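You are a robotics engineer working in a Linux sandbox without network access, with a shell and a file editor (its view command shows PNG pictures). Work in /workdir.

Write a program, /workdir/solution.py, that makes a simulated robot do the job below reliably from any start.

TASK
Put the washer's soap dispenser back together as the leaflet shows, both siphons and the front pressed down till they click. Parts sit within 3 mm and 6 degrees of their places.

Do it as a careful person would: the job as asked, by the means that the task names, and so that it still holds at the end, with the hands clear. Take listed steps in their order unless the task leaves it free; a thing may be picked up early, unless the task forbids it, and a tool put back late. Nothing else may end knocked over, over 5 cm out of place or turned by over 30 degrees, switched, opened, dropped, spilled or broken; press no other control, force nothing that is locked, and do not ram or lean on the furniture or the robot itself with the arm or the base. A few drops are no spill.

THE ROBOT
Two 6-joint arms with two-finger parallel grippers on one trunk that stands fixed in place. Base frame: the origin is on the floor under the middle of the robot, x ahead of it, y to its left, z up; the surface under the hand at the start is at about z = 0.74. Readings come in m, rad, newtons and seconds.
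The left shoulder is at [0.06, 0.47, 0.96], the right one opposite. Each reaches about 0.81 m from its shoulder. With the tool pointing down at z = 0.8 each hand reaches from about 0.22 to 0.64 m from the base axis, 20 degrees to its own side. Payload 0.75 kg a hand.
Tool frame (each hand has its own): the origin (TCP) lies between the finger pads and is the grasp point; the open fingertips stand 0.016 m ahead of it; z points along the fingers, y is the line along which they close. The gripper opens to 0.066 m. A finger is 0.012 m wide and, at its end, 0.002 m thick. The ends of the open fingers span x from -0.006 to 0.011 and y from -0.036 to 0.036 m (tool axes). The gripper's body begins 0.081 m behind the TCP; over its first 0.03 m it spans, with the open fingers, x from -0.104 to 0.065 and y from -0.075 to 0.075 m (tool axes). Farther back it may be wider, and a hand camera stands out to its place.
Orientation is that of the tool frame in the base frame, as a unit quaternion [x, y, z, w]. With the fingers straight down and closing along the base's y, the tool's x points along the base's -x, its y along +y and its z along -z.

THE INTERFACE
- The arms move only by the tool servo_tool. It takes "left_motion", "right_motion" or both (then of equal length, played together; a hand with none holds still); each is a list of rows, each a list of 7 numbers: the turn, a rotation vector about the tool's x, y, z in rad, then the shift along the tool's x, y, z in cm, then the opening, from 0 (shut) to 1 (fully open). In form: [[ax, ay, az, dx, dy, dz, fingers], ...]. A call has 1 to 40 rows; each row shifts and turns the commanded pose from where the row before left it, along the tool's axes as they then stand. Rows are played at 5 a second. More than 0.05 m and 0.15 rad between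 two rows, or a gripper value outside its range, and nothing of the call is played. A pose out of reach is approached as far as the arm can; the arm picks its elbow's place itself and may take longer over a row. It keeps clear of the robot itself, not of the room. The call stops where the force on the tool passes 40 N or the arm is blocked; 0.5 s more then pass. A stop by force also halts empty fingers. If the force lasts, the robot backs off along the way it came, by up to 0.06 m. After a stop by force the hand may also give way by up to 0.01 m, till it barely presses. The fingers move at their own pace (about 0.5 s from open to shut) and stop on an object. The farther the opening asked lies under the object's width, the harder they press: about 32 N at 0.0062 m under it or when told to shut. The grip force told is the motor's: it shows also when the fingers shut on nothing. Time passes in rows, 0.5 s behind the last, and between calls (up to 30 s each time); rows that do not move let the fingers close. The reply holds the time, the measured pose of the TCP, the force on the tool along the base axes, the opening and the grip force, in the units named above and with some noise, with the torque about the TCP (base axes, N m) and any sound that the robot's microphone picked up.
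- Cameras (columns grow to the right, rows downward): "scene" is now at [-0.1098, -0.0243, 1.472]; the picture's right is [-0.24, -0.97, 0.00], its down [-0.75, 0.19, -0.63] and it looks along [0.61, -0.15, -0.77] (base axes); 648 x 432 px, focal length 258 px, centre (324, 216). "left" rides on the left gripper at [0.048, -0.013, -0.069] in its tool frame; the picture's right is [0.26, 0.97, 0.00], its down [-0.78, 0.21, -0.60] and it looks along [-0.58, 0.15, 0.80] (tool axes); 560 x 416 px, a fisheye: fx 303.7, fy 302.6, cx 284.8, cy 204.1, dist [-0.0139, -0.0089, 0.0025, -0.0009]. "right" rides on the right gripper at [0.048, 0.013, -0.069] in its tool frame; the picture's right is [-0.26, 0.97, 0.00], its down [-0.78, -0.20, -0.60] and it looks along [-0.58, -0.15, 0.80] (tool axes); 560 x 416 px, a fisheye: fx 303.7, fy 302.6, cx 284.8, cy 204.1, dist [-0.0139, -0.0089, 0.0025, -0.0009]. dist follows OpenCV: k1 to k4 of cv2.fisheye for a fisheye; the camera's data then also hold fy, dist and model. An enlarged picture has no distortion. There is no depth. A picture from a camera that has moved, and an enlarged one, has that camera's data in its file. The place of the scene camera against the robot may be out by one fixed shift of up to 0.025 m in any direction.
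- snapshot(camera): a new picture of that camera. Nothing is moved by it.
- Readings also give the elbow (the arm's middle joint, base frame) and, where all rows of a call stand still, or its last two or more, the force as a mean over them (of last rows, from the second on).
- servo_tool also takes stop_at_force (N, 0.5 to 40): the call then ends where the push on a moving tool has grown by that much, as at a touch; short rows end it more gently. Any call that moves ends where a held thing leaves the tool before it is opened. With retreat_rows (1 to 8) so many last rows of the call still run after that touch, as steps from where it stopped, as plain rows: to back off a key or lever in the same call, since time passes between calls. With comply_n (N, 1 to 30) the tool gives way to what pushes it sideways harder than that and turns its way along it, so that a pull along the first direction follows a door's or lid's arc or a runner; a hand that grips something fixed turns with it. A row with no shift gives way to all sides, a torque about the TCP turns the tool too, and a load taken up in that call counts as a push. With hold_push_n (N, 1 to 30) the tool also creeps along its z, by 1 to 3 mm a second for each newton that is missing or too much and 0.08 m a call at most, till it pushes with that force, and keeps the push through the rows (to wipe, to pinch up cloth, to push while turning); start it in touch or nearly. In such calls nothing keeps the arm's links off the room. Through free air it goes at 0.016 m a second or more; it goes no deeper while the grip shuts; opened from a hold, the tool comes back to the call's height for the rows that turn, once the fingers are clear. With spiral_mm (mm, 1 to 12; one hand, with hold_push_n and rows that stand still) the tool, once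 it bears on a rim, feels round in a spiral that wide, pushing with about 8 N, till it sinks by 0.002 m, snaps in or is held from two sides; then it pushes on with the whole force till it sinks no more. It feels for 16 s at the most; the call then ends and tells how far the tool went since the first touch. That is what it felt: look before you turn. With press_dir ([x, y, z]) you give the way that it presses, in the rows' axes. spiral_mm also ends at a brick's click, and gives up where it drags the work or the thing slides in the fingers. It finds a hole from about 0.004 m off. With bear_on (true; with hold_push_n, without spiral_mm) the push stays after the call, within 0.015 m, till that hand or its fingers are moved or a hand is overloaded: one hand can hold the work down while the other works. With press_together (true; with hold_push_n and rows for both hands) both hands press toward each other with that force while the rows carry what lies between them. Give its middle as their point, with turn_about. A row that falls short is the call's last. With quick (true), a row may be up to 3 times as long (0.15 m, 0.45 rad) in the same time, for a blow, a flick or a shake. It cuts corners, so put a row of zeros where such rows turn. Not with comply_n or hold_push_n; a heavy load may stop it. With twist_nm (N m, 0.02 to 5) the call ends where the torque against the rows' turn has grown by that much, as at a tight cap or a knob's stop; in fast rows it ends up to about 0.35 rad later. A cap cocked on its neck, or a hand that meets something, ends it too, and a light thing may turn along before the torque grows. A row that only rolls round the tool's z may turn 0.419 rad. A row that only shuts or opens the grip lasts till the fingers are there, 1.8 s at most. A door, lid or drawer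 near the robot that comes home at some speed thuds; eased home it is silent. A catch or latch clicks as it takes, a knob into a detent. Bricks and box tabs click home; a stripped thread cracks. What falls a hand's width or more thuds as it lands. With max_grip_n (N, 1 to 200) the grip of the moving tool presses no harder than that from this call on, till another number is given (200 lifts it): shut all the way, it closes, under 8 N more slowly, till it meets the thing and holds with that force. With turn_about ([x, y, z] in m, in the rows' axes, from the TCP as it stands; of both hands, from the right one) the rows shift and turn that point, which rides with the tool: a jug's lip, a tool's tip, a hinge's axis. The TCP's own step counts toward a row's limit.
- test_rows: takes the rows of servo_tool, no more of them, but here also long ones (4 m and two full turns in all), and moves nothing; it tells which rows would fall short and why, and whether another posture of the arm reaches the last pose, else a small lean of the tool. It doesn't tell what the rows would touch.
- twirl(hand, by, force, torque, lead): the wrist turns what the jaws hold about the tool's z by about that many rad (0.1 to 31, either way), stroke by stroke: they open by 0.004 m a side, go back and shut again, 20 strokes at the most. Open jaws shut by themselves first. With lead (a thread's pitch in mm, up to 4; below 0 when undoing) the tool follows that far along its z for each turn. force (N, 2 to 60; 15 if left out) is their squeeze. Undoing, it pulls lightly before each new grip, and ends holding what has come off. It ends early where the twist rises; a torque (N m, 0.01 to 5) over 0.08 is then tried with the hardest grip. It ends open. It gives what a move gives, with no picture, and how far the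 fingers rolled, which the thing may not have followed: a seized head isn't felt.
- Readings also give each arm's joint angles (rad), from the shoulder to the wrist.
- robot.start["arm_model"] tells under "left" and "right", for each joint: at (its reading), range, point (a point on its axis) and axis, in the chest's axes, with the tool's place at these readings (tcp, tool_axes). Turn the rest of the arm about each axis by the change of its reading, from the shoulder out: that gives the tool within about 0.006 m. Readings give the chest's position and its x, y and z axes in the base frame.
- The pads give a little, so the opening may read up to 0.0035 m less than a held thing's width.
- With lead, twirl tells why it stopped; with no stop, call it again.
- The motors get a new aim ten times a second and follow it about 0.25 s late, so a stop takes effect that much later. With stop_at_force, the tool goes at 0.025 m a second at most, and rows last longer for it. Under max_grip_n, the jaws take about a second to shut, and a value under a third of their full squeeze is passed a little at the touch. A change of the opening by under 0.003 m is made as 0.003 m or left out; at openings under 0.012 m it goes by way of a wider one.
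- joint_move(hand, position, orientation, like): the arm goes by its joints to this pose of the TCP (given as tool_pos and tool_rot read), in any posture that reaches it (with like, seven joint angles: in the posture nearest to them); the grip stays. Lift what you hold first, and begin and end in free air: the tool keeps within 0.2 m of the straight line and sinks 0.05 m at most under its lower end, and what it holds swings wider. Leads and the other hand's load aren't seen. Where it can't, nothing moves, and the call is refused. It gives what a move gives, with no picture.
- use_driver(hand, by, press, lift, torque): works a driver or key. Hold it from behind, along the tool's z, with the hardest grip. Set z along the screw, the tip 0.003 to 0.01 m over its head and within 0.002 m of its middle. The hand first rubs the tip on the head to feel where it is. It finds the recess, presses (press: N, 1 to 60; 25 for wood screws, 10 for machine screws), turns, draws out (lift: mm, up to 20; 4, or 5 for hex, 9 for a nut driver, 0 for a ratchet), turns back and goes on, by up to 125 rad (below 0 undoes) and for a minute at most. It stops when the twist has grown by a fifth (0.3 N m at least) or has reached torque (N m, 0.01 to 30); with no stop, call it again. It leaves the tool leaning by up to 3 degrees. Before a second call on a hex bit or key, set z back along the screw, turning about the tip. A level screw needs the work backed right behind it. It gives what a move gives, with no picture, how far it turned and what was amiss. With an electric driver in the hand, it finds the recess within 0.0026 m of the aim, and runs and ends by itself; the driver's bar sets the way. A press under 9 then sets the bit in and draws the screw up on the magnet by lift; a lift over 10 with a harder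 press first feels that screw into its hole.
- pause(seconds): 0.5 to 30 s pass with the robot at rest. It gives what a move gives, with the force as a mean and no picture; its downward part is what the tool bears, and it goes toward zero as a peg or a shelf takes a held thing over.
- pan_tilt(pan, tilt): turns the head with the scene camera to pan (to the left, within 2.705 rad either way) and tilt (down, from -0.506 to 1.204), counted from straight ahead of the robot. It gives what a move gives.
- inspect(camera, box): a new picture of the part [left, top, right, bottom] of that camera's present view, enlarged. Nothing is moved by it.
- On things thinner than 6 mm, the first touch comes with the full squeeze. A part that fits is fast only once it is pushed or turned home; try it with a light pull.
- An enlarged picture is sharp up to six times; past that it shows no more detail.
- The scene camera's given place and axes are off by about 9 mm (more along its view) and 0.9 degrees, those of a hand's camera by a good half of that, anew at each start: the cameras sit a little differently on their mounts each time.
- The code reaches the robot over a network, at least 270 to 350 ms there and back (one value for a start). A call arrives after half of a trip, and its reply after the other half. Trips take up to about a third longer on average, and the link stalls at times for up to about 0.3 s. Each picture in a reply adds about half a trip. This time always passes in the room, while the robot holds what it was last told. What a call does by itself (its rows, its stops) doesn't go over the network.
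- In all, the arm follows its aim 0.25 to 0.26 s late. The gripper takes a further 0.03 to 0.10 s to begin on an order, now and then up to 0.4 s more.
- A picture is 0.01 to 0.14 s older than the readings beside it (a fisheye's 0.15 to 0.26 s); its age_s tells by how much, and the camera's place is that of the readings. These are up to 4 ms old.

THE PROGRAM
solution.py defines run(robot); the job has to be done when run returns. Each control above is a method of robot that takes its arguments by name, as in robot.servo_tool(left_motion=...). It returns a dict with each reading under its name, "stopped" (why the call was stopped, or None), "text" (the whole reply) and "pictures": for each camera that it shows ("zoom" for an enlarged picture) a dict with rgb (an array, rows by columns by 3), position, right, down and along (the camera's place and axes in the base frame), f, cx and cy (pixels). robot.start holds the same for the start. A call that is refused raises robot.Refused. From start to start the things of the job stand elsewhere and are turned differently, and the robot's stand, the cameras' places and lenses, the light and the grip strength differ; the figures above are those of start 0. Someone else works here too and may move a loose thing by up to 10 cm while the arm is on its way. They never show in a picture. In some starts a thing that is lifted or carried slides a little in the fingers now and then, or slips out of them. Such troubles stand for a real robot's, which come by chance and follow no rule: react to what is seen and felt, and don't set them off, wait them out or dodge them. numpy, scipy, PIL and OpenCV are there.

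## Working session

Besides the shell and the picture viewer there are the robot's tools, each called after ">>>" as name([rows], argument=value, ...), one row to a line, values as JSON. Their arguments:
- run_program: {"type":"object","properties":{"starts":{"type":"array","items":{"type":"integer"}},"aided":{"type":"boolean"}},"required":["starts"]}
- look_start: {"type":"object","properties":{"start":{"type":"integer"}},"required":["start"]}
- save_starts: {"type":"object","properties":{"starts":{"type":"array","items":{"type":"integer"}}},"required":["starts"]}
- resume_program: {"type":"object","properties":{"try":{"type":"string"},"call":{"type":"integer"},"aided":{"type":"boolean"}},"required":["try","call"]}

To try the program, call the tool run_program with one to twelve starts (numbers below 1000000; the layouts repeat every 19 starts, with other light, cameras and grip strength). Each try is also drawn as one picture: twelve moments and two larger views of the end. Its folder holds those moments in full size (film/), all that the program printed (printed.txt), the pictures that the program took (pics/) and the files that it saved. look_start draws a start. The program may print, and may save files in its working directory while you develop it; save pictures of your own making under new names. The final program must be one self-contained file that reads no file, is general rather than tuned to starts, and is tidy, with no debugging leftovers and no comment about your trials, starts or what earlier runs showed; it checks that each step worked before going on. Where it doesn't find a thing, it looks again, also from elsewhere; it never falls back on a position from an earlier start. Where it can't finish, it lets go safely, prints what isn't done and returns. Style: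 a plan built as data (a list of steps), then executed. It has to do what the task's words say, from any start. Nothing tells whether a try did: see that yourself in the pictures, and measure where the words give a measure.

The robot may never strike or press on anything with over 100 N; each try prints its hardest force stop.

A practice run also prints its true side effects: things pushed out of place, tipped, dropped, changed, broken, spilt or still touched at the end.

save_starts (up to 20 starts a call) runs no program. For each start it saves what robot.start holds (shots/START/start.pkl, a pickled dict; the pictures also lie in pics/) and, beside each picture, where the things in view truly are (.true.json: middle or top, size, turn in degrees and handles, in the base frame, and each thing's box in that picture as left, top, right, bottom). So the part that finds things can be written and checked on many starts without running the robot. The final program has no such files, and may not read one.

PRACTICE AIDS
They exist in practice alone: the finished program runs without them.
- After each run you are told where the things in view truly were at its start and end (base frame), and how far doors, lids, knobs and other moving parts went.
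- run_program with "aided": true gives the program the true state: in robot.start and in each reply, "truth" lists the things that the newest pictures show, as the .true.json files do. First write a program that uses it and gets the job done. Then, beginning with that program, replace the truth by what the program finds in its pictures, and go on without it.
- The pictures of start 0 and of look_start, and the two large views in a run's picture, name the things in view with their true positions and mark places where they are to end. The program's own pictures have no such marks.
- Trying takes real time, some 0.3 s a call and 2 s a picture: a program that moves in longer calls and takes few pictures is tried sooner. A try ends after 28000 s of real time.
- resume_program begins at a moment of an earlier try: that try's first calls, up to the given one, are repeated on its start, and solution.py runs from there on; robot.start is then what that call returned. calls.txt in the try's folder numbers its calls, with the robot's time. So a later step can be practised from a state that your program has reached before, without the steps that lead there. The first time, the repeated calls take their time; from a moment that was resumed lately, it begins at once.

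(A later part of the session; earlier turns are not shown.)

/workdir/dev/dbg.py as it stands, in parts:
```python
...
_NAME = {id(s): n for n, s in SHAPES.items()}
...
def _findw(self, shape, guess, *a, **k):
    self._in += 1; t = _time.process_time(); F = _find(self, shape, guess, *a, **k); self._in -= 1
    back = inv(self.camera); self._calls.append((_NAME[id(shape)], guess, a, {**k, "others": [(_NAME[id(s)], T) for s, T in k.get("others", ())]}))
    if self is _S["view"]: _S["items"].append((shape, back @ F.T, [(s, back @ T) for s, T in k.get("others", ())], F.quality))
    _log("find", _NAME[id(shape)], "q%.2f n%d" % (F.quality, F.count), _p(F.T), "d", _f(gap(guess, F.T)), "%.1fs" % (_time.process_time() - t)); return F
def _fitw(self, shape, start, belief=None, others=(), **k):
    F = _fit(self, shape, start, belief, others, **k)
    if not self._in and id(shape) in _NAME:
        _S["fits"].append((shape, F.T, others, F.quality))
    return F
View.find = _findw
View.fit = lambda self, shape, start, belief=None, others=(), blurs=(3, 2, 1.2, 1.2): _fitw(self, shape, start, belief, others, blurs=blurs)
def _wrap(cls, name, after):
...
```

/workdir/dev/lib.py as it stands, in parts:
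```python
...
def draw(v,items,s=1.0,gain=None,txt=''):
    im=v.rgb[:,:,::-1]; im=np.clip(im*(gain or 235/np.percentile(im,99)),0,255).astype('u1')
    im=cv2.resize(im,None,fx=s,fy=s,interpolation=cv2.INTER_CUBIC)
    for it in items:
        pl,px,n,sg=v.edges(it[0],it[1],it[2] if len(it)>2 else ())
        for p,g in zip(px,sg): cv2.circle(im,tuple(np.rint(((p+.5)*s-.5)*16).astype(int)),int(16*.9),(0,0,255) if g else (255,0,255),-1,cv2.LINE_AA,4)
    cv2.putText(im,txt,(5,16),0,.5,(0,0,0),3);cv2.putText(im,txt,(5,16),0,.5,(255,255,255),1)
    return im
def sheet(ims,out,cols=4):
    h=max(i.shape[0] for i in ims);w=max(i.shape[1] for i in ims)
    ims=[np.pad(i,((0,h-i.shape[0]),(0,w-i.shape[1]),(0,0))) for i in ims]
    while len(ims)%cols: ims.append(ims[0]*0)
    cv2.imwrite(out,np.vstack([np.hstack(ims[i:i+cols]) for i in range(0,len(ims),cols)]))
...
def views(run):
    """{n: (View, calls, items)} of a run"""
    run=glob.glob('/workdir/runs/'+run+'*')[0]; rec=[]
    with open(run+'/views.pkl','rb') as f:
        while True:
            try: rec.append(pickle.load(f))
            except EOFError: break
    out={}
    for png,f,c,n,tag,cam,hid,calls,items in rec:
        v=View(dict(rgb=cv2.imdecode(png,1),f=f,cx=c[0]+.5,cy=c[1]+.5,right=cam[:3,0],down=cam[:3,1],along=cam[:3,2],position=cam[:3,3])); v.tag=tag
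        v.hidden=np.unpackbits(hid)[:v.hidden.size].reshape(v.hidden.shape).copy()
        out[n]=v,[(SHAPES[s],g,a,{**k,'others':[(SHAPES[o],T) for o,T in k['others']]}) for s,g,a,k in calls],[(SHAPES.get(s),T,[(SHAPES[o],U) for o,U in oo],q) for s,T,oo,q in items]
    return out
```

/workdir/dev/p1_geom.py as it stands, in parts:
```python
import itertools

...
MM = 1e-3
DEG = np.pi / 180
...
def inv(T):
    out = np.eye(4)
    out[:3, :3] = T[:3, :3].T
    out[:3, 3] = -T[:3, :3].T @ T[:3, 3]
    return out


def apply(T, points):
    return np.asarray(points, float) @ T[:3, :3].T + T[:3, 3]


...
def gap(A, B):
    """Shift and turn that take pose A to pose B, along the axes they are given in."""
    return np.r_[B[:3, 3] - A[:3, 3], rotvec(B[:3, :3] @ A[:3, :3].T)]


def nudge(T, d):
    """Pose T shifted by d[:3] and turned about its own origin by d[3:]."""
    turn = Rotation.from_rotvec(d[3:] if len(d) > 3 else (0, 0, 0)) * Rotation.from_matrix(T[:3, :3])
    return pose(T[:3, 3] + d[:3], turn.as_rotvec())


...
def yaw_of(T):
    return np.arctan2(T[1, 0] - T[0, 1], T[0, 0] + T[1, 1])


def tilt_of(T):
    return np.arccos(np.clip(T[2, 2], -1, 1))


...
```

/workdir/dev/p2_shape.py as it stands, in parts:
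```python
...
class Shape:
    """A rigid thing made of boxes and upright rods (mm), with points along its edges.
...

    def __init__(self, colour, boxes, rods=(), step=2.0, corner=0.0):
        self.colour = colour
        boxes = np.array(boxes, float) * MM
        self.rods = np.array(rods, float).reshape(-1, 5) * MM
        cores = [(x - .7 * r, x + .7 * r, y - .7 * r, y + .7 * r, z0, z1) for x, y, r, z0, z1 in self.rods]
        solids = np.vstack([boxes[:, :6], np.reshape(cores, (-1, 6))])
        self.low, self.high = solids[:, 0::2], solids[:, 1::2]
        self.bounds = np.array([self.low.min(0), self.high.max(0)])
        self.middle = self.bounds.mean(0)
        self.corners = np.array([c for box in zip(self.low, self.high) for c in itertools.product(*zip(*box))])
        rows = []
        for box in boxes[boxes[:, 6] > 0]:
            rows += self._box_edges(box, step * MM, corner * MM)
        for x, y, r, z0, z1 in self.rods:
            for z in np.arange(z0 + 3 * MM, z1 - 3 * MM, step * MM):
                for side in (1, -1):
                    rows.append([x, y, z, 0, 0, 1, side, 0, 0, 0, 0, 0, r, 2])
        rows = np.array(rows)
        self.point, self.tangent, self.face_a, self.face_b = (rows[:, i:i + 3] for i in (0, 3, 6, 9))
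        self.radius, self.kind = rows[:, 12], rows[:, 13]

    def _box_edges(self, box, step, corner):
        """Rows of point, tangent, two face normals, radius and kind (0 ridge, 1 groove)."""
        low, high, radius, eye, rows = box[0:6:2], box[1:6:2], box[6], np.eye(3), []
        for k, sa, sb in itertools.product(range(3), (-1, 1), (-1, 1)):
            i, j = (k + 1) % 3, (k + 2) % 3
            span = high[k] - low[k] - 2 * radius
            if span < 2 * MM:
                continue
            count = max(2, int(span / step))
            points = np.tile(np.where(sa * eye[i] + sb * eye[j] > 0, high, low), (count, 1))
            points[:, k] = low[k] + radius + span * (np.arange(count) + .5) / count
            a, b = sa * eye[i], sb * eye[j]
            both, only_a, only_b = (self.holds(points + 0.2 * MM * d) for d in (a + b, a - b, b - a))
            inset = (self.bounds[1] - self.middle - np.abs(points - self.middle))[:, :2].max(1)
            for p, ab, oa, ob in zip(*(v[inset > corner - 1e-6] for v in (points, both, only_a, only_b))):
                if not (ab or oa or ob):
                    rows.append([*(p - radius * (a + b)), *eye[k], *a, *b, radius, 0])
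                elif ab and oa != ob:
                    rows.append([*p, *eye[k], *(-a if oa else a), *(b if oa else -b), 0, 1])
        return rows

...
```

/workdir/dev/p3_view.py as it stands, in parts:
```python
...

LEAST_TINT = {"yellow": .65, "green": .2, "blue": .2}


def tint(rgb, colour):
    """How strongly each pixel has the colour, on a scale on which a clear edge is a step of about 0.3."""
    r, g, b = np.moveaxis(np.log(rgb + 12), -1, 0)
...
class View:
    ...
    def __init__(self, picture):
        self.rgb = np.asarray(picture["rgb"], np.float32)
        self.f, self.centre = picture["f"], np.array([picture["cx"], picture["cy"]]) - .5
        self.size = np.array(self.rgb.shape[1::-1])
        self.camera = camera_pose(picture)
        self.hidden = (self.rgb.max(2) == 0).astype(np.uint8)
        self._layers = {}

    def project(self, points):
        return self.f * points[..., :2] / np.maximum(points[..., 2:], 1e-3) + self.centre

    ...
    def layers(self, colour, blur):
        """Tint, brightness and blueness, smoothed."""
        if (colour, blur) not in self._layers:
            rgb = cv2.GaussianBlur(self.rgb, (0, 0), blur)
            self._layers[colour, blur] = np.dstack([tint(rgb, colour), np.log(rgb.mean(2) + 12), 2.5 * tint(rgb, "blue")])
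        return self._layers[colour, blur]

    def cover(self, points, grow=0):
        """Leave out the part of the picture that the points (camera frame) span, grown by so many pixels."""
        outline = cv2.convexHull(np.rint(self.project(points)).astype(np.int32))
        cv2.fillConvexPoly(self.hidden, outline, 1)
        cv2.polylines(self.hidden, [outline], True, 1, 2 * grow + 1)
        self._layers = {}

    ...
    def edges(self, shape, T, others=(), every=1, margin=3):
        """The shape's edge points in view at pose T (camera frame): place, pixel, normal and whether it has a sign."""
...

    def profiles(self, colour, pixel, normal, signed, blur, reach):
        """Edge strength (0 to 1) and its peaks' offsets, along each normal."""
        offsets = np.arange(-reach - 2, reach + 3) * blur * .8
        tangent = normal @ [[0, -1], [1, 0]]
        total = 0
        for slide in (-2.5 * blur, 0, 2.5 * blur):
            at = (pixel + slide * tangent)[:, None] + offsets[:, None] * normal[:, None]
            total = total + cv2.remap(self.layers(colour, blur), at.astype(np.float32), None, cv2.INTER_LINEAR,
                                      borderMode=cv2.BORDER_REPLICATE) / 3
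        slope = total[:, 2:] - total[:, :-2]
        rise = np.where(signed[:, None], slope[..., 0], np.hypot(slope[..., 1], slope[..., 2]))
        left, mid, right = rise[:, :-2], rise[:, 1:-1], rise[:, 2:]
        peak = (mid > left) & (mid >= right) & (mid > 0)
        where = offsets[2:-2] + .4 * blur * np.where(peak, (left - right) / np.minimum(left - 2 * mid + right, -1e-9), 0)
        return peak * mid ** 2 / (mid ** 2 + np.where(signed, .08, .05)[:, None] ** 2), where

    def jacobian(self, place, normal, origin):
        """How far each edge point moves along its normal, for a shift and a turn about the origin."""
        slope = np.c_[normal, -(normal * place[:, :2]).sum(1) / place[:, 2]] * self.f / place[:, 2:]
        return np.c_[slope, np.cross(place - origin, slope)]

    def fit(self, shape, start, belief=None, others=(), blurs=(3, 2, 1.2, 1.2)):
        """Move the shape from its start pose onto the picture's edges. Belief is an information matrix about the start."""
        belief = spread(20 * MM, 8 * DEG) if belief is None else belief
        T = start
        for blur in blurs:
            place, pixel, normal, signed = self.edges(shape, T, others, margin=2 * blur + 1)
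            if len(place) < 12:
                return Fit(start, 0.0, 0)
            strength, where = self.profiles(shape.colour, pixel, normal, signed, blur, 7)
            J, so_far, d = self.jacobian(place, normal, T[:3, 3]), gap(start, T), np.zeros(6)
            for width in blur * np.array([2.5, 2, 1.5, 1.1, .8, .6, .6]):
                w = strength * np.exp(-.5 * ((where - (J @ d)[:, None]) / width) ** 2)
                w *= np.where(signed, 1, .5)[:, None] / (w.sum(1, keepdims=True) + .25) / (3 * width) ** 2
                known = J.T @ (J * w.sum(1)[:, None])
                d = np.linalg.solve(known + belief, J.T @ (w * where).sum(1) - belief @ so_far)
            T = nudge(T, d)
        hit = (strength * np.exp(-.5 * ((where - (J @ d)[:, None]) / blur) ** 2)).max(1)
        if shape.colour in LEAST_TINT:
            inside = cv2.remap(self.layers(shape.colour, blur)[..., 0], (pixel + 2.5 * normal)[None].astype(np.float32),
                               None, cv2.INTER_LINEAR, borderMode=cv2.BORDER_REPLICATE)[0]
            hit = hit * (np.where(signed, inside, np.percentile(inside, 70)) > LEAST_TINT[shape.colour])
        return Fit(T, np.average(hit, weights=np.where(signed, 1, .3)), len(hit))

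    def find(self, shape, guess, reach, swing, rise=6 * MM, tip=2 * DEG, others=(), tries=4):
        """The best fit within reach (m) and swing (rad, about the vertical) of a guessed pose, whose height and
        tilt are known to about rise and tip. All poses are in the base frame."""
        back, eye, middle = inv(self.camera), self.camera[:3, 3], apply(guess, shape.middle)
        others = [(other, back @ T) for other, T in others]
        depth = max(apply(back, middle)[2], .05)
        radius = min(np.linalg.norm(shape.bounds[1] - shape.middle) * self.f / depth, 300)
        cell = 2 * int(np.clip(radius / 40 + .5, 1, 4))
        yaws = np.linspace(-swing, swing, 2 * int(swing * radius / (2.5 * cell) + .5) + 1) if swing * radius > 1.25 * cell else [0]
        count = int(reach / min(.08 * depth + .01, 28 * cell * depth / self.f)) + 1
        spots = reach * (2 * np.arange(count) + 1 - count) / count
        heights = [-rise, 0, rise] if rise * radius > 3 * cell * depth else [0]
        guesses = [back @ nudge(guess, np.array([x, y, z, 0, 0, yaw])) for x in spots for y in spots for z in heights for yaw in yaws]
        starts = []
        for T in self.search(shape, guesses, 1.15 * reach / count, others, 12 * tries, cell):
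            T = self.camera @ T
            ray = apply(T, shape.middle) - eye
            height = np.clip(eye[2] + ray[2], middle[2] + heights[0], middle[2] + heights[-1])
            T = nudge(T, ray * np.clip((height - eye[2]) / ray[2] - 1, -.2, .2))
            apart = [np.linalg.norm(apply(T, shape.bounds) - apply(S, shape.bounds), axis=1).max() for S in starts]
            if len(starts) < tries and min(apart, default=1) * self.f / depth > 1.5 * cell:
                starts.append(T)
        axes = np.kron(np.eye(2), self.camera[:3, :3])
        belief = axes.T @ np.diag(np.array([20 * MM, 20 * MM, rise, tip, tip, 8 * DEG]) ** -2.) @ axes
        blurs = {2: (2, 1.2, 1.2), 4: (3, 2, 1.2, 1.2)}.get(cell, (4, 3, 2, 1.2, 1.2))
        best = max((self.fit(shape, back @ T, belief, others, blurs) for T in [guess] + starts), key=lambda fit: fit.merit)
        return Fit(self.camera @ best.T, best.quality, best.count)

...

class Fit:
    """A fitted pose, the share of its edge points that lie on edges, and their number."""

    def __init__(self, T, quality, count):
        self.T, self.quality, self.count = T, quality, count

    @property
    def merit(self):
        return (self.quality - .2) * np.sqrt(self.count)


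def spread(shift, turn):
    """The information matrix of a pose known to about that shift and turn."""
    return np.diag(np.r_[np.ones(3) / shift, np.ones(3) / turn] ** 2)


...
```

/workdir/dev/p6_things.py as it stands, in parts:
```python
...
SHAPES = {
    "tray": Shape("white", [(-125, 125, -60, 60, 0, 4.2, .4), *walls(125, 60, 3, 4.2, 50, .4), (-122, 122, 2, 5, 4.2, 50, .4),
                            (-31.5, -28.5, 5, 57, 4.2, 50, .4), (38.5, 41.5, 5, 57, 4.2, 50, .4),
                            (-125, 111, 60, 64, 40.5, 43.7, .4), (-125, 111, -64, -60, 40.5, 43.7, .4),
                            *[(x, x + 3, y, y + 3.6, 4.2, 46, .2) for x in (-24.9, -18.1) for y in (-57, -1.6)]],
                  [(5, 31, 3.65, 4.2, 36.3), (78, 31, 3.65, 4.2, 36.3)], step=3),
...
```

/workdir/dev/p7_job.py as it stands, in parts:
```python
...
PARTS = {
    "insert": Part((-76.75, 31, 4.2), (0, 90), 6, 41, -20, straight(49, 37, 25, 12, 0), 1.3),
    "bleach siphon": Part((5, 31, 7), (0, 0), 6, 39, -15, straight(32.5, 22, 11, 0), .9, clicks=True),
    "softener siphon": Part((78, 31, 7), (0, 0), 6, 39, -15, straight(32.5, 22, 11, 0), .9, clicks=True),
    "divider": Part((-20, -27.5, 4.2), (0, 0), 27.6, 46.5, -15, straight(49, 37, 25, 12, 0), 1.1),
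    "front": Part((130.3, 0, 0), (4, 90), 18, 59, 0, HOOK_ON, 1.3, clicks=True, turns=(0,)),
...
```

View /tmp/a.jpg

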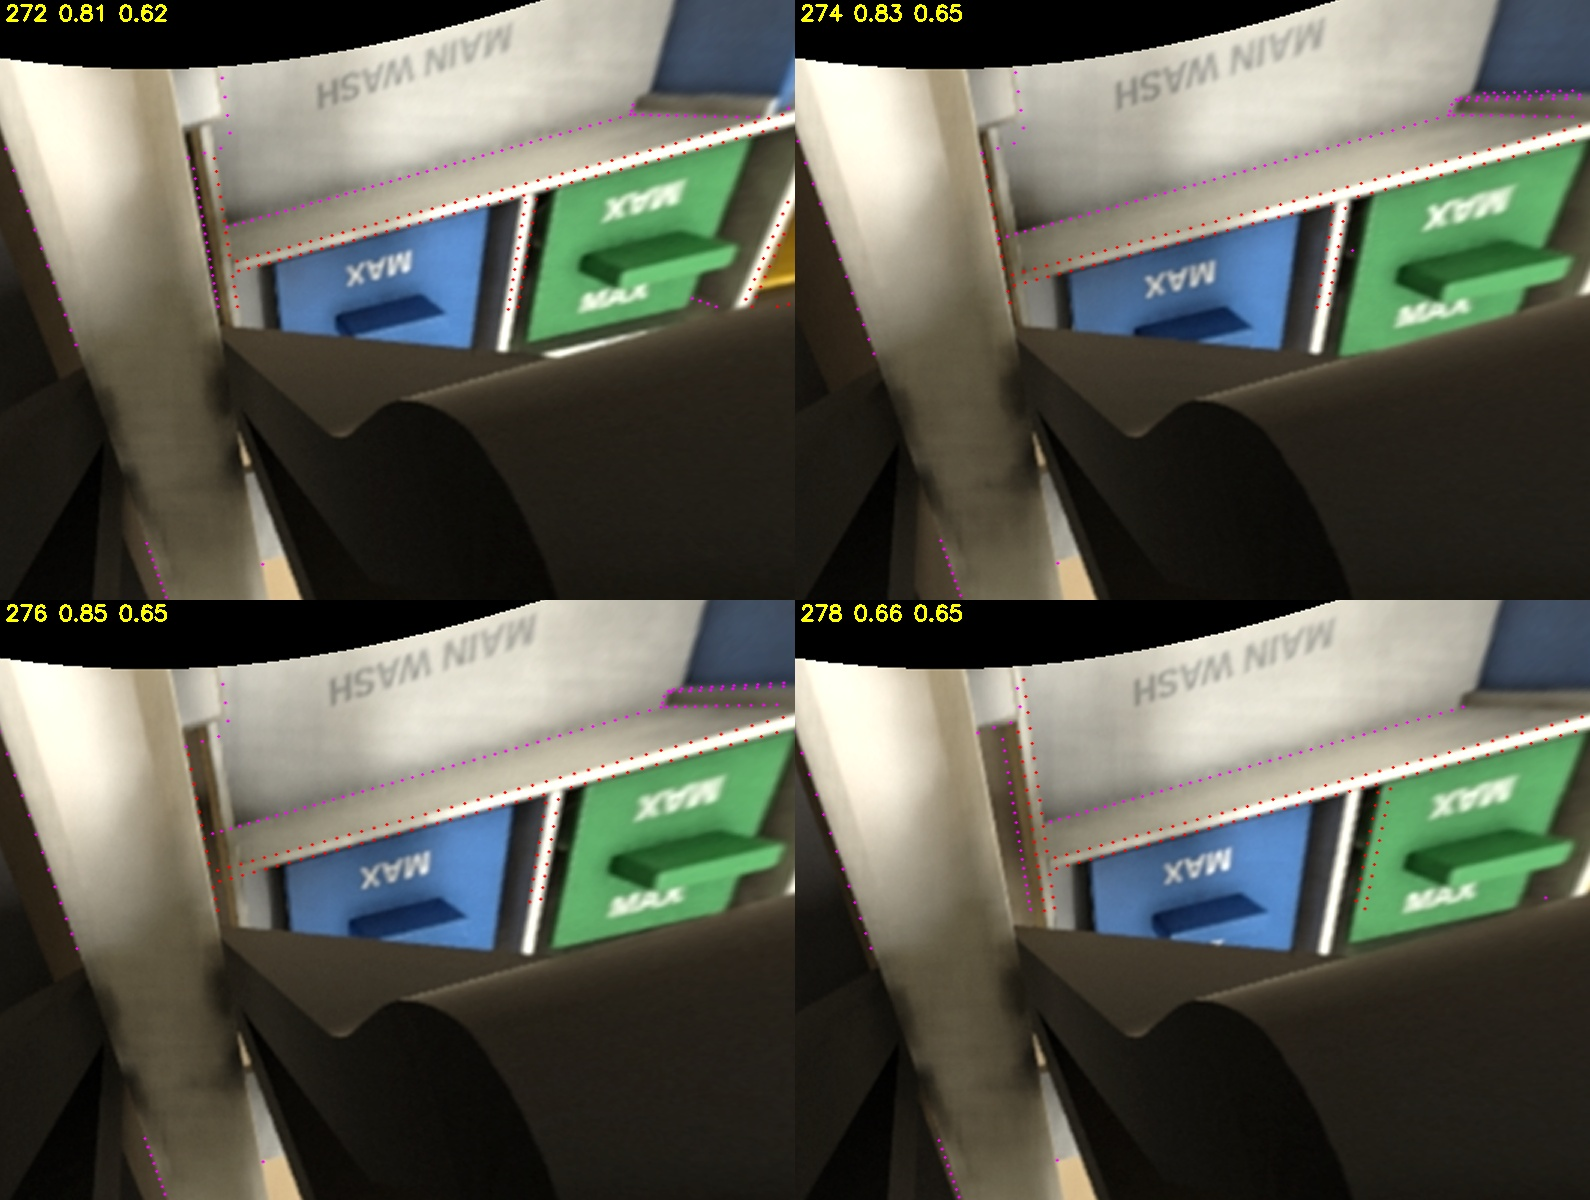

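```bash
cd /workdir/dev; cp -r /workdir/dev /workdir/dev_025; python3 - <<'E'
import re
s=open('p3_view.py').read()
old=s[s.index("    def profiles(self"):s.index("    def jacobian(self")]
new='''    def evidence(self, shape, T, others, blur, every=1):
        """For each edge point of the shape in view: its place, normal and weight, whether it has the shape's
        colour, and the strength (0 to 1) and offsets of the picture's edges along the normal."""
        place, pixel, normal, signed = self.edges(shape, T, others, every, 2 * blur + 1)
        if len(place) < 3:
            return None
        offsets, tangent, total = np.arange(-9, 10) * blur * .8, normal @ [[0, -1], [1, 0]], 0
        for slide in (-2.5 * blur, 0, 2.5 * blur):
            at = (pixel + slide * tangent)[:, None] + offsets[:, None] * normal[:, None]
            total = total + cv2.remap(self.layers(shape.colour, blur), at.astype(np.float32), None, cv2.INTER_LINEAR,
                                      borderMode=cv2.BORDER_REPLICATE) / 3
        inside = total[:, 12, 0]
        tinted = np.where(signed, inside, np.percentile(inside, 70)) > LEAST_TINT.get(shape.colour, -np.inf)
        slope = total[:, 2:] - total[:, :-2]
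        rise = np.where(signed[:, None], slope[..., 0], np.hypot(slope[..., 1], slope[..., 2]))
        left, mid, right = rise[:, :-2], rise[:, 1:-1], rise[:, 2:]
        peak = (mid > left) & (mid >= right) & (mid > 0)
        where = offsets[2:-2] + .4 * blur * np.where(peak, (left - right) / np.minimum(left - 2 * mid + right, -1e-9), 0)
        return place, normal, signed, tinted, peak * mid ** 2 / (mid ** 2 + np.where(signed, .08, .05)[:, None] ** 2), where

'''
s=s.replace(old,new)
old=s[s.index("    def fit(self, shape"):s.index("    def find(self, shape")]
new='''    def fit(self, shape, start, belief, others=(), blurs=(3, 2, 1.2, 1.2), riders=()):
        """Move the shape from its start pose onto the picture's edges. Belief is an information matrix about the
        start; others may hide the shape, and riders are fixed to it."""
        T = start
        for blur in blurs:
            group = [(shape, T)] + [(rider, T @ seat) for rider, seat in riders]
            seen = [self.evidence(*group[k], [*others, *group[:k], *group[k + 1:]], blur, 2 if k else 1) for k in range(len(group))]
            if seen[0] is None or len(seen[0][0]) < 12:
                return Fit(start, 0.0, 0)
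            place, normal, signed, tinted, strength, where = map(np.concatenate, zip(*filter(None, seen)))
            J, so_far, d = self.jacobian(place, normal, T[:3, 3]), gap(start, T), np.zeros(6)
            for width in blur * np.array([2.5, 2, 1.5, 1.1, .8, .6, .6]):
                w = strength * np.exp(-.5 * ((where - (J @ d)[:, None]) / width) ** 2)
                w *= np.where(signed, 1, .5)[:, None] / (w.sum(1, keepdims=True) + .25) / (3 * width) ** 2
                known = J.T @ (J * w.sum(1)[:, None])
                d = np.linalg.solve(known + belief, J.T @ (w * where).sum(1) - belief @ so_far)
            T = nudge(T, d)
        hit = tinted * (strength * np.exp(-.5 * ((where - (J @ d)[:, None]) / blur) ** 2)).max(1)
        return Fit(T, np.average(hit, weights=np.where(signed, 1, .3)), len(hit))

'''
s=s.replace(old,new)
s=s.replace("tip=2 * DEG, others=(), tries=4):","tip=2 * DEG, others=(), riders=(), tries=4):")
s=s.replace("self.fit(shape, back @ T, belief, others, blurs) for T","self.fit(shape, back @ T, belief, others, blurs, riders) for T")
open('p3_view.py','w').write(s)
s=open('p2_shape.py').read()
s=s.replace("def __init__(self, colour, boxes, rods=(), step=2.0, corner=0.0):","def __init__(self, colour, boxes, rods=(), step=2.0, least=2, corner=0.0):")
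s=s.replace("self._box_edges(box, step * MM, corner * MM)","self._box_edges(box, step * MM, least, corner * MM)")
s=s.replace("def _box_edges(self, box, step, corner):","def _box_edges(self, box, step, least, corner):")
s=s.replace("count = max(2, int(span / step))","count = max(least if span > 5 * MM else 2, int(span / step))")
open('p2_shape.py','w').write(s)
E
cat > t18.py <<'E'
"""tray fits while the front is held: chained, with and without riders"""
from lib import *
import sys
name=sys.argv[1]
order=list(PARTS); seated=order[:order.index(name)]
for run in sys.argv[2:]:
    V=views(run); ns=[n for n,(v,c,it) in V.items() if v.tag=='put_in '+name and c and c[0][0] is SHAPES['tray'] and len(it)>len(c)]
    print('#',run)
    for mode in ('old','riders','tight'):
        T=None; out=[]
        for n in ns:
            v,c,it=V[n]; sh,g,a,k=c[0]; k=dict(k); first=a[0]>.02
            if mode!='old':
                k['others']=[o for o in k['others'] if o[0] not in [SHAPES[s] for s in seated]]
                k['riders']=[(SHAPES[s],PARTS[s].seat) for s in seated]
            if first: T=None; continue
            if mode=='tight': k['rise']=1*MM
            if T is None: T=T0=g
            F=v.find(sh,T,*a,**k); T=F.T; d=(inv(T0)@T)[:3,3]*1e3
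            out.append('%5.1f %4.1f %4.1f q%.2f'%(*d,F.quality))
        print('  %-7s'%mode,' | '.join(out[:5]))
E
python3 t18.py front 025_start12 025_start5 025_start9 025_start10 025_start11 024_start1 024_start6 024_start7
```

```text
# 025_start12
  old      -3.4  0.3 -0.7 q0.62 |   1.0 -0.6  4.5 q0.65 |   4.5 -1.9 10.6 q0.65 |  -2.8 -2.4 10.9 q0.65
  riders   -3.2  0.1 -0.2 q0.57 |  -4.0  0.6 -0.3 q0.59 |  -4.6  0.3  0.0 q0.59 |  -4.5 -0.2 -0.0 q0.62
  tight    -3.1  0.0  0.0 q0.57 |  -3.7  0.5 -0.0 q0.58 |  -4.6  0.3  0.0 q0.59 |  -4.5 -0.2 -0.0 q0.62
# 025_start5
  old       1.2  1.8  1.0 q0.60 |   1.2  1.7  2.1 q0.63 |  -2.0 -2.7  0.3 q0.63 |  -1.6 -3.0  0.6 q0.65 |  -1.6 -2.5  1.1 q0.65
  riders    1.3  2.0  1.0 q0.56 |   1.2  1.8  2.6 q0.58 |  -1.6 -2.9  1.1 q0.56 |  -1.4 -2.9  1.0 q0.57 |  -1.5 -2.5  2.1 q0.58
  tight     1.2  2.1  0.7 q0.56 |   1.1  2.0  2.1 q0.58 |  -1.5 -2.9  1.3 q0.55 |  -1.3 -2.9  1.1 q0.57 |  -1.5 -2.4  1.8 q0.58
# 025_start9
  old       1.9 -0.0  0.1 q0.57 |   2.1  0.0 -0.0 q0.56 |   2.1  0.6 -0.3 q0.56
  riders    1.8 -0.0  0.3 q0.50 |   2.0  0.1  0.2 q0.49 |   1.9  0.5  0.1 q0.48
  tight     1.8 -0.0  0.3 q0.50 |   1.9  0.0  0.3 q0.49 |   1.9  0.5  0.2 q0.48
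# 025_start10
  old       2.1 -0.1  0.8 q0.73 |   1.7  0.3  0.5 q0.73
  riders    2.2 -0.0  0.8 q0.64 |   1.8  0.3  0.7 q0.63
  tight     2.1  0.1  0.6 q0.64 |   1.8  0.4  0.7 q0.63
# 025_start11
  old      -0.2 -0.3 -0.1 q0.72 |  -0.2 -0.4 -0.4 q0.71
  riders   -0.1 -0.2 -0.0 q0.62 |  -0.1 -0.4 -0.4 q0.61
  tight    -0.1 -0.2 -0.0 q0.62 |  -0.1 -0.4 -0.4 q0.61
# 024_start1
  old      -2.0  0.1 -0.6 q0.59 |  -2.4  0.5 -0.9 q0.57 |  -2.4  0.4 -0.7 q0.57 |  -1.0  0.7 -0.6 q0.58 |  -1.5  0.8 -0.3 q0.57
  riders   -2.7  0.2 -0.5 q0.52 |  -3.4  0.6 -0.8 q0.52 |  -3.3  0.5 -0.6 q0.52 |  -1.6  0.7 -0.5 q0.52 |  -2.2  0.9 -0.1 q0.51
  tight    -2.7  0.2 -0.4 q0.53 |  -3.4  0.6 -0.8 q0.52 |  -3.3  0.5 -0.6 q0.52 |  -1.6  0.7 -0.5 q0.52 |  -2.3  0.9 -0.2 q0.51
# 024_start6
  old      -2.2 -0.1  0.8 q0.67 |  -2.7  0.0 -0.1 q0.68 |  -2.7 -0.1  0.1 q0.68 |  -2.9 -0.3  0.3 q0.68 |  -3.5 -1.2  0.2 q0.71
  riders   -2.0  0.0  0.6 q0.60 |  -2.2 -0.0  0.2 q0.58 |  -2.0 -0.1  0.3 q0.58 |  -2.3 -0.4  0.7 q0.58 |  -3.3 -1.2  0.1 q0.61
  tight    -2.1  0.1  0.4 q0.60 |  -2.1 -0.1  0.4 q0.58 |  -2.0 -0.2  0.4 q0.58 |  -2.3 -0.4  0.6 q0.58 |  -3.3 -1.2  0.3 q0.61
# 024_start7
  old       2.3 -0.0  1.7 q0.67 |   1.9  0.3  1.7 q0.67 |   1.9  0.6  1.8 q0.65
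  riders    2.7  0.1  1.6 q0.59 |   2.2  0.3  1.6 q0.57 |   2.2  0.7  1.6 q0.59
  tight     2.8  0.2  1.2 q0.59 |   2.6  0.4  1.3 q0.58 |   2.5  0.8  1.3 q0.60
```

```bash
cd /workdir/dev; python3 - <<'E'
s=open('p3_view.py').read()
s=s.replace("""        hit = tinted * (strength * np.exp(-.5 * ((where - (J @ d)[:, None]) / blur) ** 2)).max(1)
        return Fit(T, np.average(hit, weights=np.where(signed, 1, .3)), len(hit))
""","""        hit = tinted * (strength * np.exp(-.5 * ((where - (J @ d)[:, None]) / blur) ** 2)).max(1)
        own, whole = (np.average(hit[:n], weights=np.where(signed, 1, .3)[:n]) for n in (len(seen[0][0]), len(hit)))
        return Fit(T, own, (whole - .2) * np.sqrt(len(hit)))
""")
s=s.replace("return Fit(start, 0.0, 0)","return Fit(start, 0, -np.inf)")
s=s.replace("return Fit(self.camera @ best.T, best.quality, best.count)","return best._replace(T=self.camera @ best.T)")
old=s[s.index("class Fit:"):s.index("def spread(")]
s=s.replace(old,"")
s=s.replace('''LEAST_TINT = {"yellow": .65, "green": .2, "blue": .2}
''','''LEAST_TINT = {"yellow": .65, "green": .2, "blue": .2}

# A fitted pose, the share of the shape's edge points that lie on edges, and a score to choose between fits by.
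Fit = collections.namedtuple("Fit", "T quality merit")
''')
open('p3_view.py','w').write(s)
s=open('p1_geom.py').read()
s=s.replace("import itertools","import collections\nimport itertools")
open('p1_geom.py','w').write(s)
s=open('dbg.py').read()
s=s.replace('"q%.2f n%d" % (F.quality, F.count)','"q%.2f m%.1f" % (F.quality, F.merit)')
s=s.replace("def _fitw(self, shape, start, belief=None, others=(), **k):","def _fitw(self, shape, start, belief, others=(), **k):")
s=s.replace("View.fit = lambda self, shape, start, belief=None, others=(), blurs=(3, 2, 1.2, 1.2): _fitw(self, shape, start, belief, others, blurs=blurs)","View.fit = lambda self, shape, start, belief, others=(), blurs=(3, 2, 1.2, 1.2), riders=(): _fitw(self, shape, start, belief, others, blurs=blurs, riders=riders)")
s=s.replace('''{**k, "others": [(_NAME[id(s)], T) for s, T in k.get("others", ())]}''','''{**k, **{o: [(_NAME[id(s)], T) for s, T in k.get(o, ())] for o in ("others", "riders")}}''')
open('dbg.py','w').write(s)
s=open('lib.py').read()
s=s.replace("{**k,'others':[(SHAPES[o],T) for o,T in k['others']]}","{**k,**{w:[(SHAPES[o],T) for o,T in k.get(w,())] for w in ('others','riders')}}")
open('lib.py','w').write(s)
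E
cat > t19.py <<'E'
"""front fits in the head's survey picture"""
from lib import *
import sys
BOX=[(-5, 13, -80, 80, 0, 80, 3.2), *[(-13, -5, y - 13.2, y + 13.2, 50.5, 53.7, .4) for y in (-43.1, 43.1)],*[(-13, -10.4, y - 13.2, y + 13.2, 27.6, 50.5, .4) for y in (-43.1, 43.1)]]
M={'old':Shape('grey',BOX),'grey':Shape('grey',BOX,step=4,least=6),'white':Shape('white',BOX,step=4,least=6)}
ims=[]
for run in sys.argv[1:]:
    V=views(run)
    for n,(v,c,it) in V.items():
        cs=[x for x in c if x[0] is SHAPES['front']]
        if v.tag=='survey' and cs:
            bd=[x for x in it if x[0] is SHAPES['board']][0]; B=v.camera@bd[1]
            # undo the covering of the front itself
            v.hidden=(v.rgb.max(2)==0).astype('u1')
            for s,T,_,q in it:
                if s not in (SHAPES['front'],SHAPES['board']) and q>.6: v.cover(apply(T,s.corners),2)
            out=[]; best=None
            for m,sh in M.items():
                fs=[v.find(sh,g,*a,**k) for _,g,a,k in cs]; F=max(fs,key=lambda f:f.merit); L=inv(B)@F.T
                out.append('%s q%.2f/%.2f (%.0f %.0f %.0f) %4.0f'%(m,F.quality,min(f.quality for f in fs),*L[:3,3]*1e3,yaw_of(L)/DEG)); best=F
            print(run,'bq%.2f'%bd[3],' | '.join(out))
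            px=v.project(apply(inv(v.camera)@best.T,sh.middle)).astype(int); im=draw(v,[(sh,inv(v.camera)@best.T)],2)
            im=np.pad(im,((200,200),(200,200),(0,0))); ims.append(im[2*px[1]+20:2*px[1]+380,2*px[0]:2*px[0]+400])
sheet(ims,'/tmp/a.jpg',4)
E
python3 t19.py 022_start0 023_start1 023_start2 023_start3 023_start4 024_start5 024_start6 024_start7 025_start8 025_start9 025_start10 025_start11 025_start12
```

```text
023_start1 bq0.77 old q0.78/0.78 (134 2 4)    0 | grey q0.77/0.77 (134 2 4)    0 | white q0.79/0.79 (134 2 4)    0
023_start2 bq0.74 old q0.76/0.76 (132 4 -0)    0 | grey q0.75/0.75 (132 4 -0)    0 | white q0.79/0.79 (132 4 0)    0
023_start3 bq0.81 old q0.73/0.73 (136 6 -1)    0 | grey q0.71/0.71 (137 7 -2)    0 | white q0.76/0.76 (136 5 0)    0
023_start4 bq0.88 old q0.78/0.78 (132 -2 9)   -0 | grey q0.77/0.77 (132 -2 9)    0 | white q0.78/0.78 (132 -2 8)    0
024_start5 bq0.87 old q0.82/0.82 (133 1 5)    0 | grey q0.81/0.81 (133 2 4)    0 | white q0.83/0.83 (133 2 4)    0
024_start6 bq0.80 old q0.73/0.73 (132 1 4)   -0 | grey q0.73/0.73 (132 1 4)   -0 | white q0.65/0.65 (132 1 4)    0
024_start7 bq0.81 old q0.75/0.75 (133 0 6)    0 | grey q0.75/0.75 (133 0 6)    0 | white q0.80/0.80 (133 0 6)    0
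025_start8 bq0.80 old q0.74/0.74 (135 -2 10)   -0 | grey q0.73/0.73 (135 -1 9)   -0 | white q0.74/0.74 (135 -2 9)   -0
025_start9 bq0.87 old q0.79/0.79 (134 -4 13)   -0 | grey q0.78/0.78 (134 -4 13)   -0 | white q0.78/0.78 (133 -4 14)   -0
025_start10 bq0.80 old q0.75/0.75 (136 -3 13)   -0 | grey q0.74/0.74 (137 -2 11)    0 | white q0.77/0.77 (137 -2 12)    0
025_start11 bq0.81 old q0.80/0.80 (132 -1 8)   -0 | grey q0.80/0.80 (132 -2 9)   -0 | white q0.85/0.85 (132 -1 8)   -0
025_start12 bq0.78 old q0.79/0.79 (144 0 5)    0 | grey q0.78/0.78 (143 -1 6)   -0 | white q0.84/0.84 (143 -1 6)    0
```

View /tmp/a.jpg

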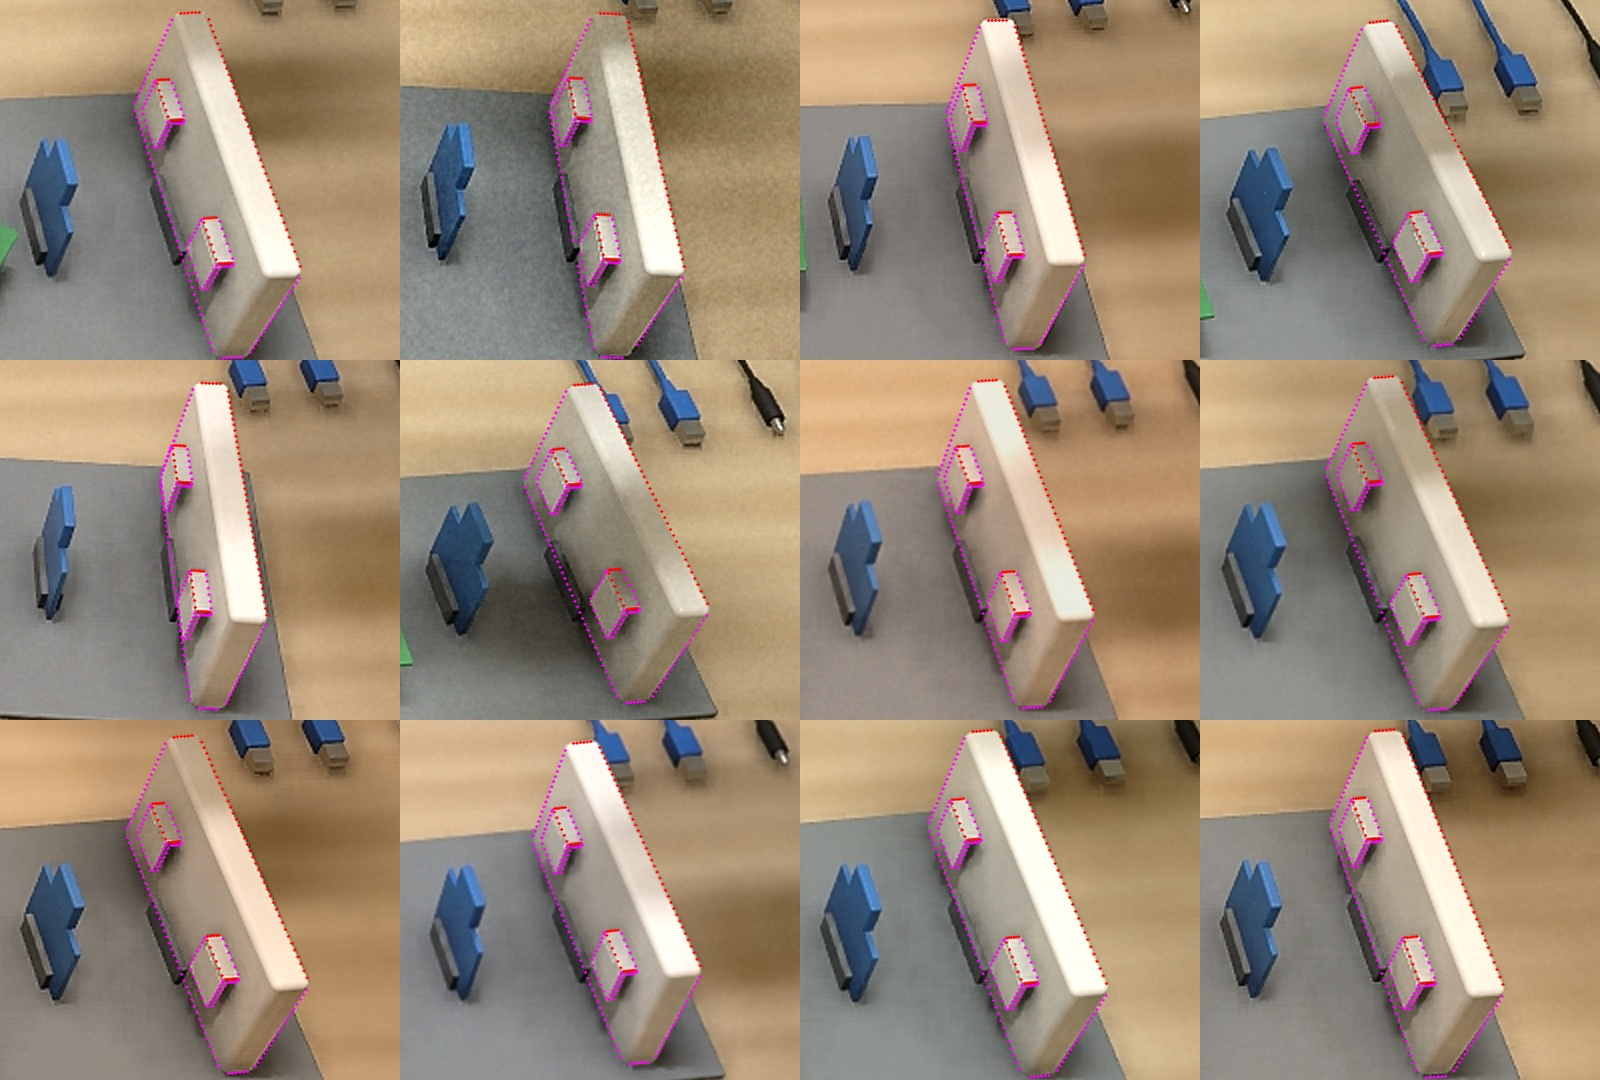

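```bash
cd /workdir/dev; cat > t20.py <<'E'
"""front fits in the hand's pictures, chained"""
from lib import *
import sys
BOX=[(-5, 13, -80, 80, 0, 80, 3.2), *[(-13, -5, y - 13.2, y + 13.2, 50.5, 53.7, .4) for y in (-43.1, 43.1)],*[(-13, -10.4, y - 13.2, y + 13.2, 27.6, 50.5, .4) for y in (-43.1, 43.1)]]
M={'old':Shape('grey',BOX),'grey':Shape('grey',BOX,step=4,least=6),'white':Shape('white',BOX,step=4,least=6)}
ims=[]
for run in sys.argv[1:]:
    V=views(run); print('#',run)
    ns=[n for n,(v,c,it) in V.items() if v.tag=='put_in front' and c and c[0][0] is SHAPES['front'] and c[0][1][1,3]<-.2]
    for m,sh in M.items():
        out=[]; T=None
        for n in ns[:6]:
            v,c,it=V[n]; _,g,a,k=c[0]; k=dict(k)
            if a[0]>.02 or run=='025_start8': T=g
            F=v.find(sh,T,*a,**k); T=F.T
            out.append('%3.0f %4.0f %3.0f t%.1f q%.2f'%(*(apply(T,(4*MM,0,80*MM))*1e3),tilt_of(T)/DEG,F.quality))
            if m=='white' and n==ns[0]: ims.append(draw(v,[(sh,inv(v.camera)@T)],.7,txt=run))
        print(' %-5s'%m,' | '.join(out))
sheet(ims,'/tmp/a.jpg',4)
E
python3 t20.py 024_start1 023_start2 024_start5 024_start6 024_start7 025_start8 025_start9 025_start10 025_start11 025_start12
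```

```text
# 024_start1
 old   349 -392 820 t1.9 q0.73 | 345 -393 819 t2.7 q0.72 | 343 -393 819 t2.0 q0.71 | 343 -395 820 t4.7 q0.75
 grey  350 -392 822 t1.5 q0.68 | 351 -394 823 t2.2 q0.68 | 336 -394 821 t1.6 q0.67 | 344 -395 821 t4.3 q0.74
 white 350 -392 822 t1.6 q0.54 | 351 -394 823 t2.5 q0.53 | 351 -395 823 t1.7 q0.53 | 349 -396 823 t4.0 q0.59
# 023_start2
 old   352 -407 824 t1.5 q0.87 | 351 -407 826 t1.7 q0.85 | 351 -407 825 t1.5 q0.85 | 352 -408 824 t1.3 q0.82
 grey  352 -407 824 t1.7 q0.86 | 351 -407 826 t1.7 q0.84 | 351 -407 826 t1.6 q0.83 | 351 -408 824 t1.4 q0.80
 white 352 -407 824 t1.8 q0.82 | 351 -407 826 t1.9 q0.76 | 351 -407 826 t1.9 q0.75 | 350 -408 825 t1.7 q0.67
# 024_start5
 old   413 -358 823 t1.8 q0.80 | 415 -360 825 t1.3 q0.73 | 413 -360 826 t2.7 q0.85 | 413 -360 826 t2.6 q0.77 | 412 -361 826 t3.0 q0.85
 grey  413 -358 823 t1.7 q0.80 | 415 -360 825 t1.2 q0.71 | 413 -360 826 t2.7 q0.83 | 413 -360 826 t2.9 q0.85 | 412 -361 826 t3.0 q0.85
 white 415 -358 825 t2.0 q0.67 | 413 -360 826 t2.5 q0.67 | 413 -360 826 t2.6 q0.63 | 413 -360 826 t2.8 q0.67 | 412 -361 826 t2.8 q0.60
# 024_start6
 old   437 -477 825 t3.0 q0.85 | 439 -477 825 t3.5 q0.85 | 439 -477 825 t3.5 q0.84 | 440 -477 825 t3.5 q0.82
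 grey  437 -477 825 t2.8 q0.83 | 439 -477 825 t3.4 q0.82 | 438 -477 825 t3.2 q0.80 | 440 -477 825 t3.4 q0.79
 white 437 -477 825 t2.9 q0.75 | 439 -477 825 t3.9 q0.73 | 438 -477 825 t2.9 q0.70 | 440 -477 825 t3.0 q0.63
# 024_start7
 old   435 -366 827 t1.1 q0.81 | 433 -365 824 t2.9 q0.84 | 432 -366 824 t3.2 q0.84 | 431 -366 824 t3.4 q0.79
 grey  435 -366 827 t1.1 q0.80 | 433 -365 824 t2.7 q0.83 | 432 -366 824 t3.4 q0.83 | 431 -366 824 t3.7 q0.76
 white 435 -366 827 t1.1 q0.69 | 432 -365 824 t3.1 q0.69 | 432 -366 824 t4.0 q0.67 | 430 -366 824 t4.1 q0.57
# 025_start8
 old   350 -442 816 t1.4 q0.58 | 335 -447 817 t1.7 q0.56 | 369 -451 809 t2.8 q0.46 | 366 -449 809 t3.3 q0.59
 grey  354 -440 828 t2.1 q0.53 | 335 -447 817 t1.5 q0.54 | 332 -448 814 t2.8 q0.44 | 355 -449 808 t3.4 q0.54
 white 395 -422 823 t3.8 q0.74 | 398 -424 825 t2.9 q0.75 | 333 -449 809 t2.2 q0.35 | 355 -449 808 t3.4 q0.40
# 025_start9
 old   375 -408 823 t2.5 q0.81 | 375 -406 823 t3.1 q0.82 | 375 -406 823 t3.1 q0.84 | 375 -404 823 t3.1 q0.82
 grey  374 -408 823 t2.4 q0.80 | 375 -406 823 t3.0 q0.81 | 375 -406 823 t3.0 q0.84 | 375 -404 822 t3.0 q0.79
 white 374 -408 823 t2.3 q0.71 | 375 -406 823 t3.0 q0.66 | 374 -406 822 t3.0 q0.67 | 375 -404 822 t3.0 q0.58
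# 025_start10
 old   426 -379 826 t2.5 q0.85 | 425 -379 824 t1.2 q0.86 | 425 -378 825 t1.2 q0.82
 grey  433 -380 826 t1.8 q0.65 | 425 -379 824 t1.2 q0.80 | 425 -378 825 t1.2 q0.79
 white 426 -379 825 t1.8 q0.72 | 426 -379 825 t2.8 q0.71 | 426 -378 825 t2.0 q0.59
# 025_start11
 old   345 -379 826 t1.7 q0.83 | 345 -379 824 t2.1 q0.80 | 345 -378 823 t2.2 q0.80 | 348 -378 824 t2.7 q0.76
 grey  345 -379 826 t1.7 q0.82 | 345 -379 824 t1.9 q0.80 | 345 -378 824 t2.2 q0.81 | 348 -378 824 t2.6 q0.77
 white 345 -379 825 t1.8 q0.76 | 345 -378 824 t2.1 q0.63 | 345 -378 823 t2.4 q0.65 | 348 -378 824 t3.0 q0.64
# 025_start12
 old   346 -373 824 t3.9 q0.82 | 348 -375 823 t3.9 q0.84 | 345 -375 826 t2.6 q0.79 | 354 -375 824 t3.9 q0.75 | 347 -375 825 t2.3 q0.78 | 346 -376 824 t2.5 q0.79
 grey  346 -373 824 t3.8 q0.80 | 345 -375 824 t4.5 q0.76 | 345 -375 826 t2.8 q0.77 | 345 -375 824 t4.3 q0.76 | 346 -375 826 t2.4 q0.76 | 346 -376 825 t2.2 q0.77
 white 346 -373 824 t3.9 q0.75 | 345 -375 824 t4.8 q0.68 | 345 -375 826 t3.0 q0.64 | 345 -375 826 t2.4 q0.66 | 347 -375 825 t2.2 q0.63 | 346 -376 825 t2.1 q0.53
```

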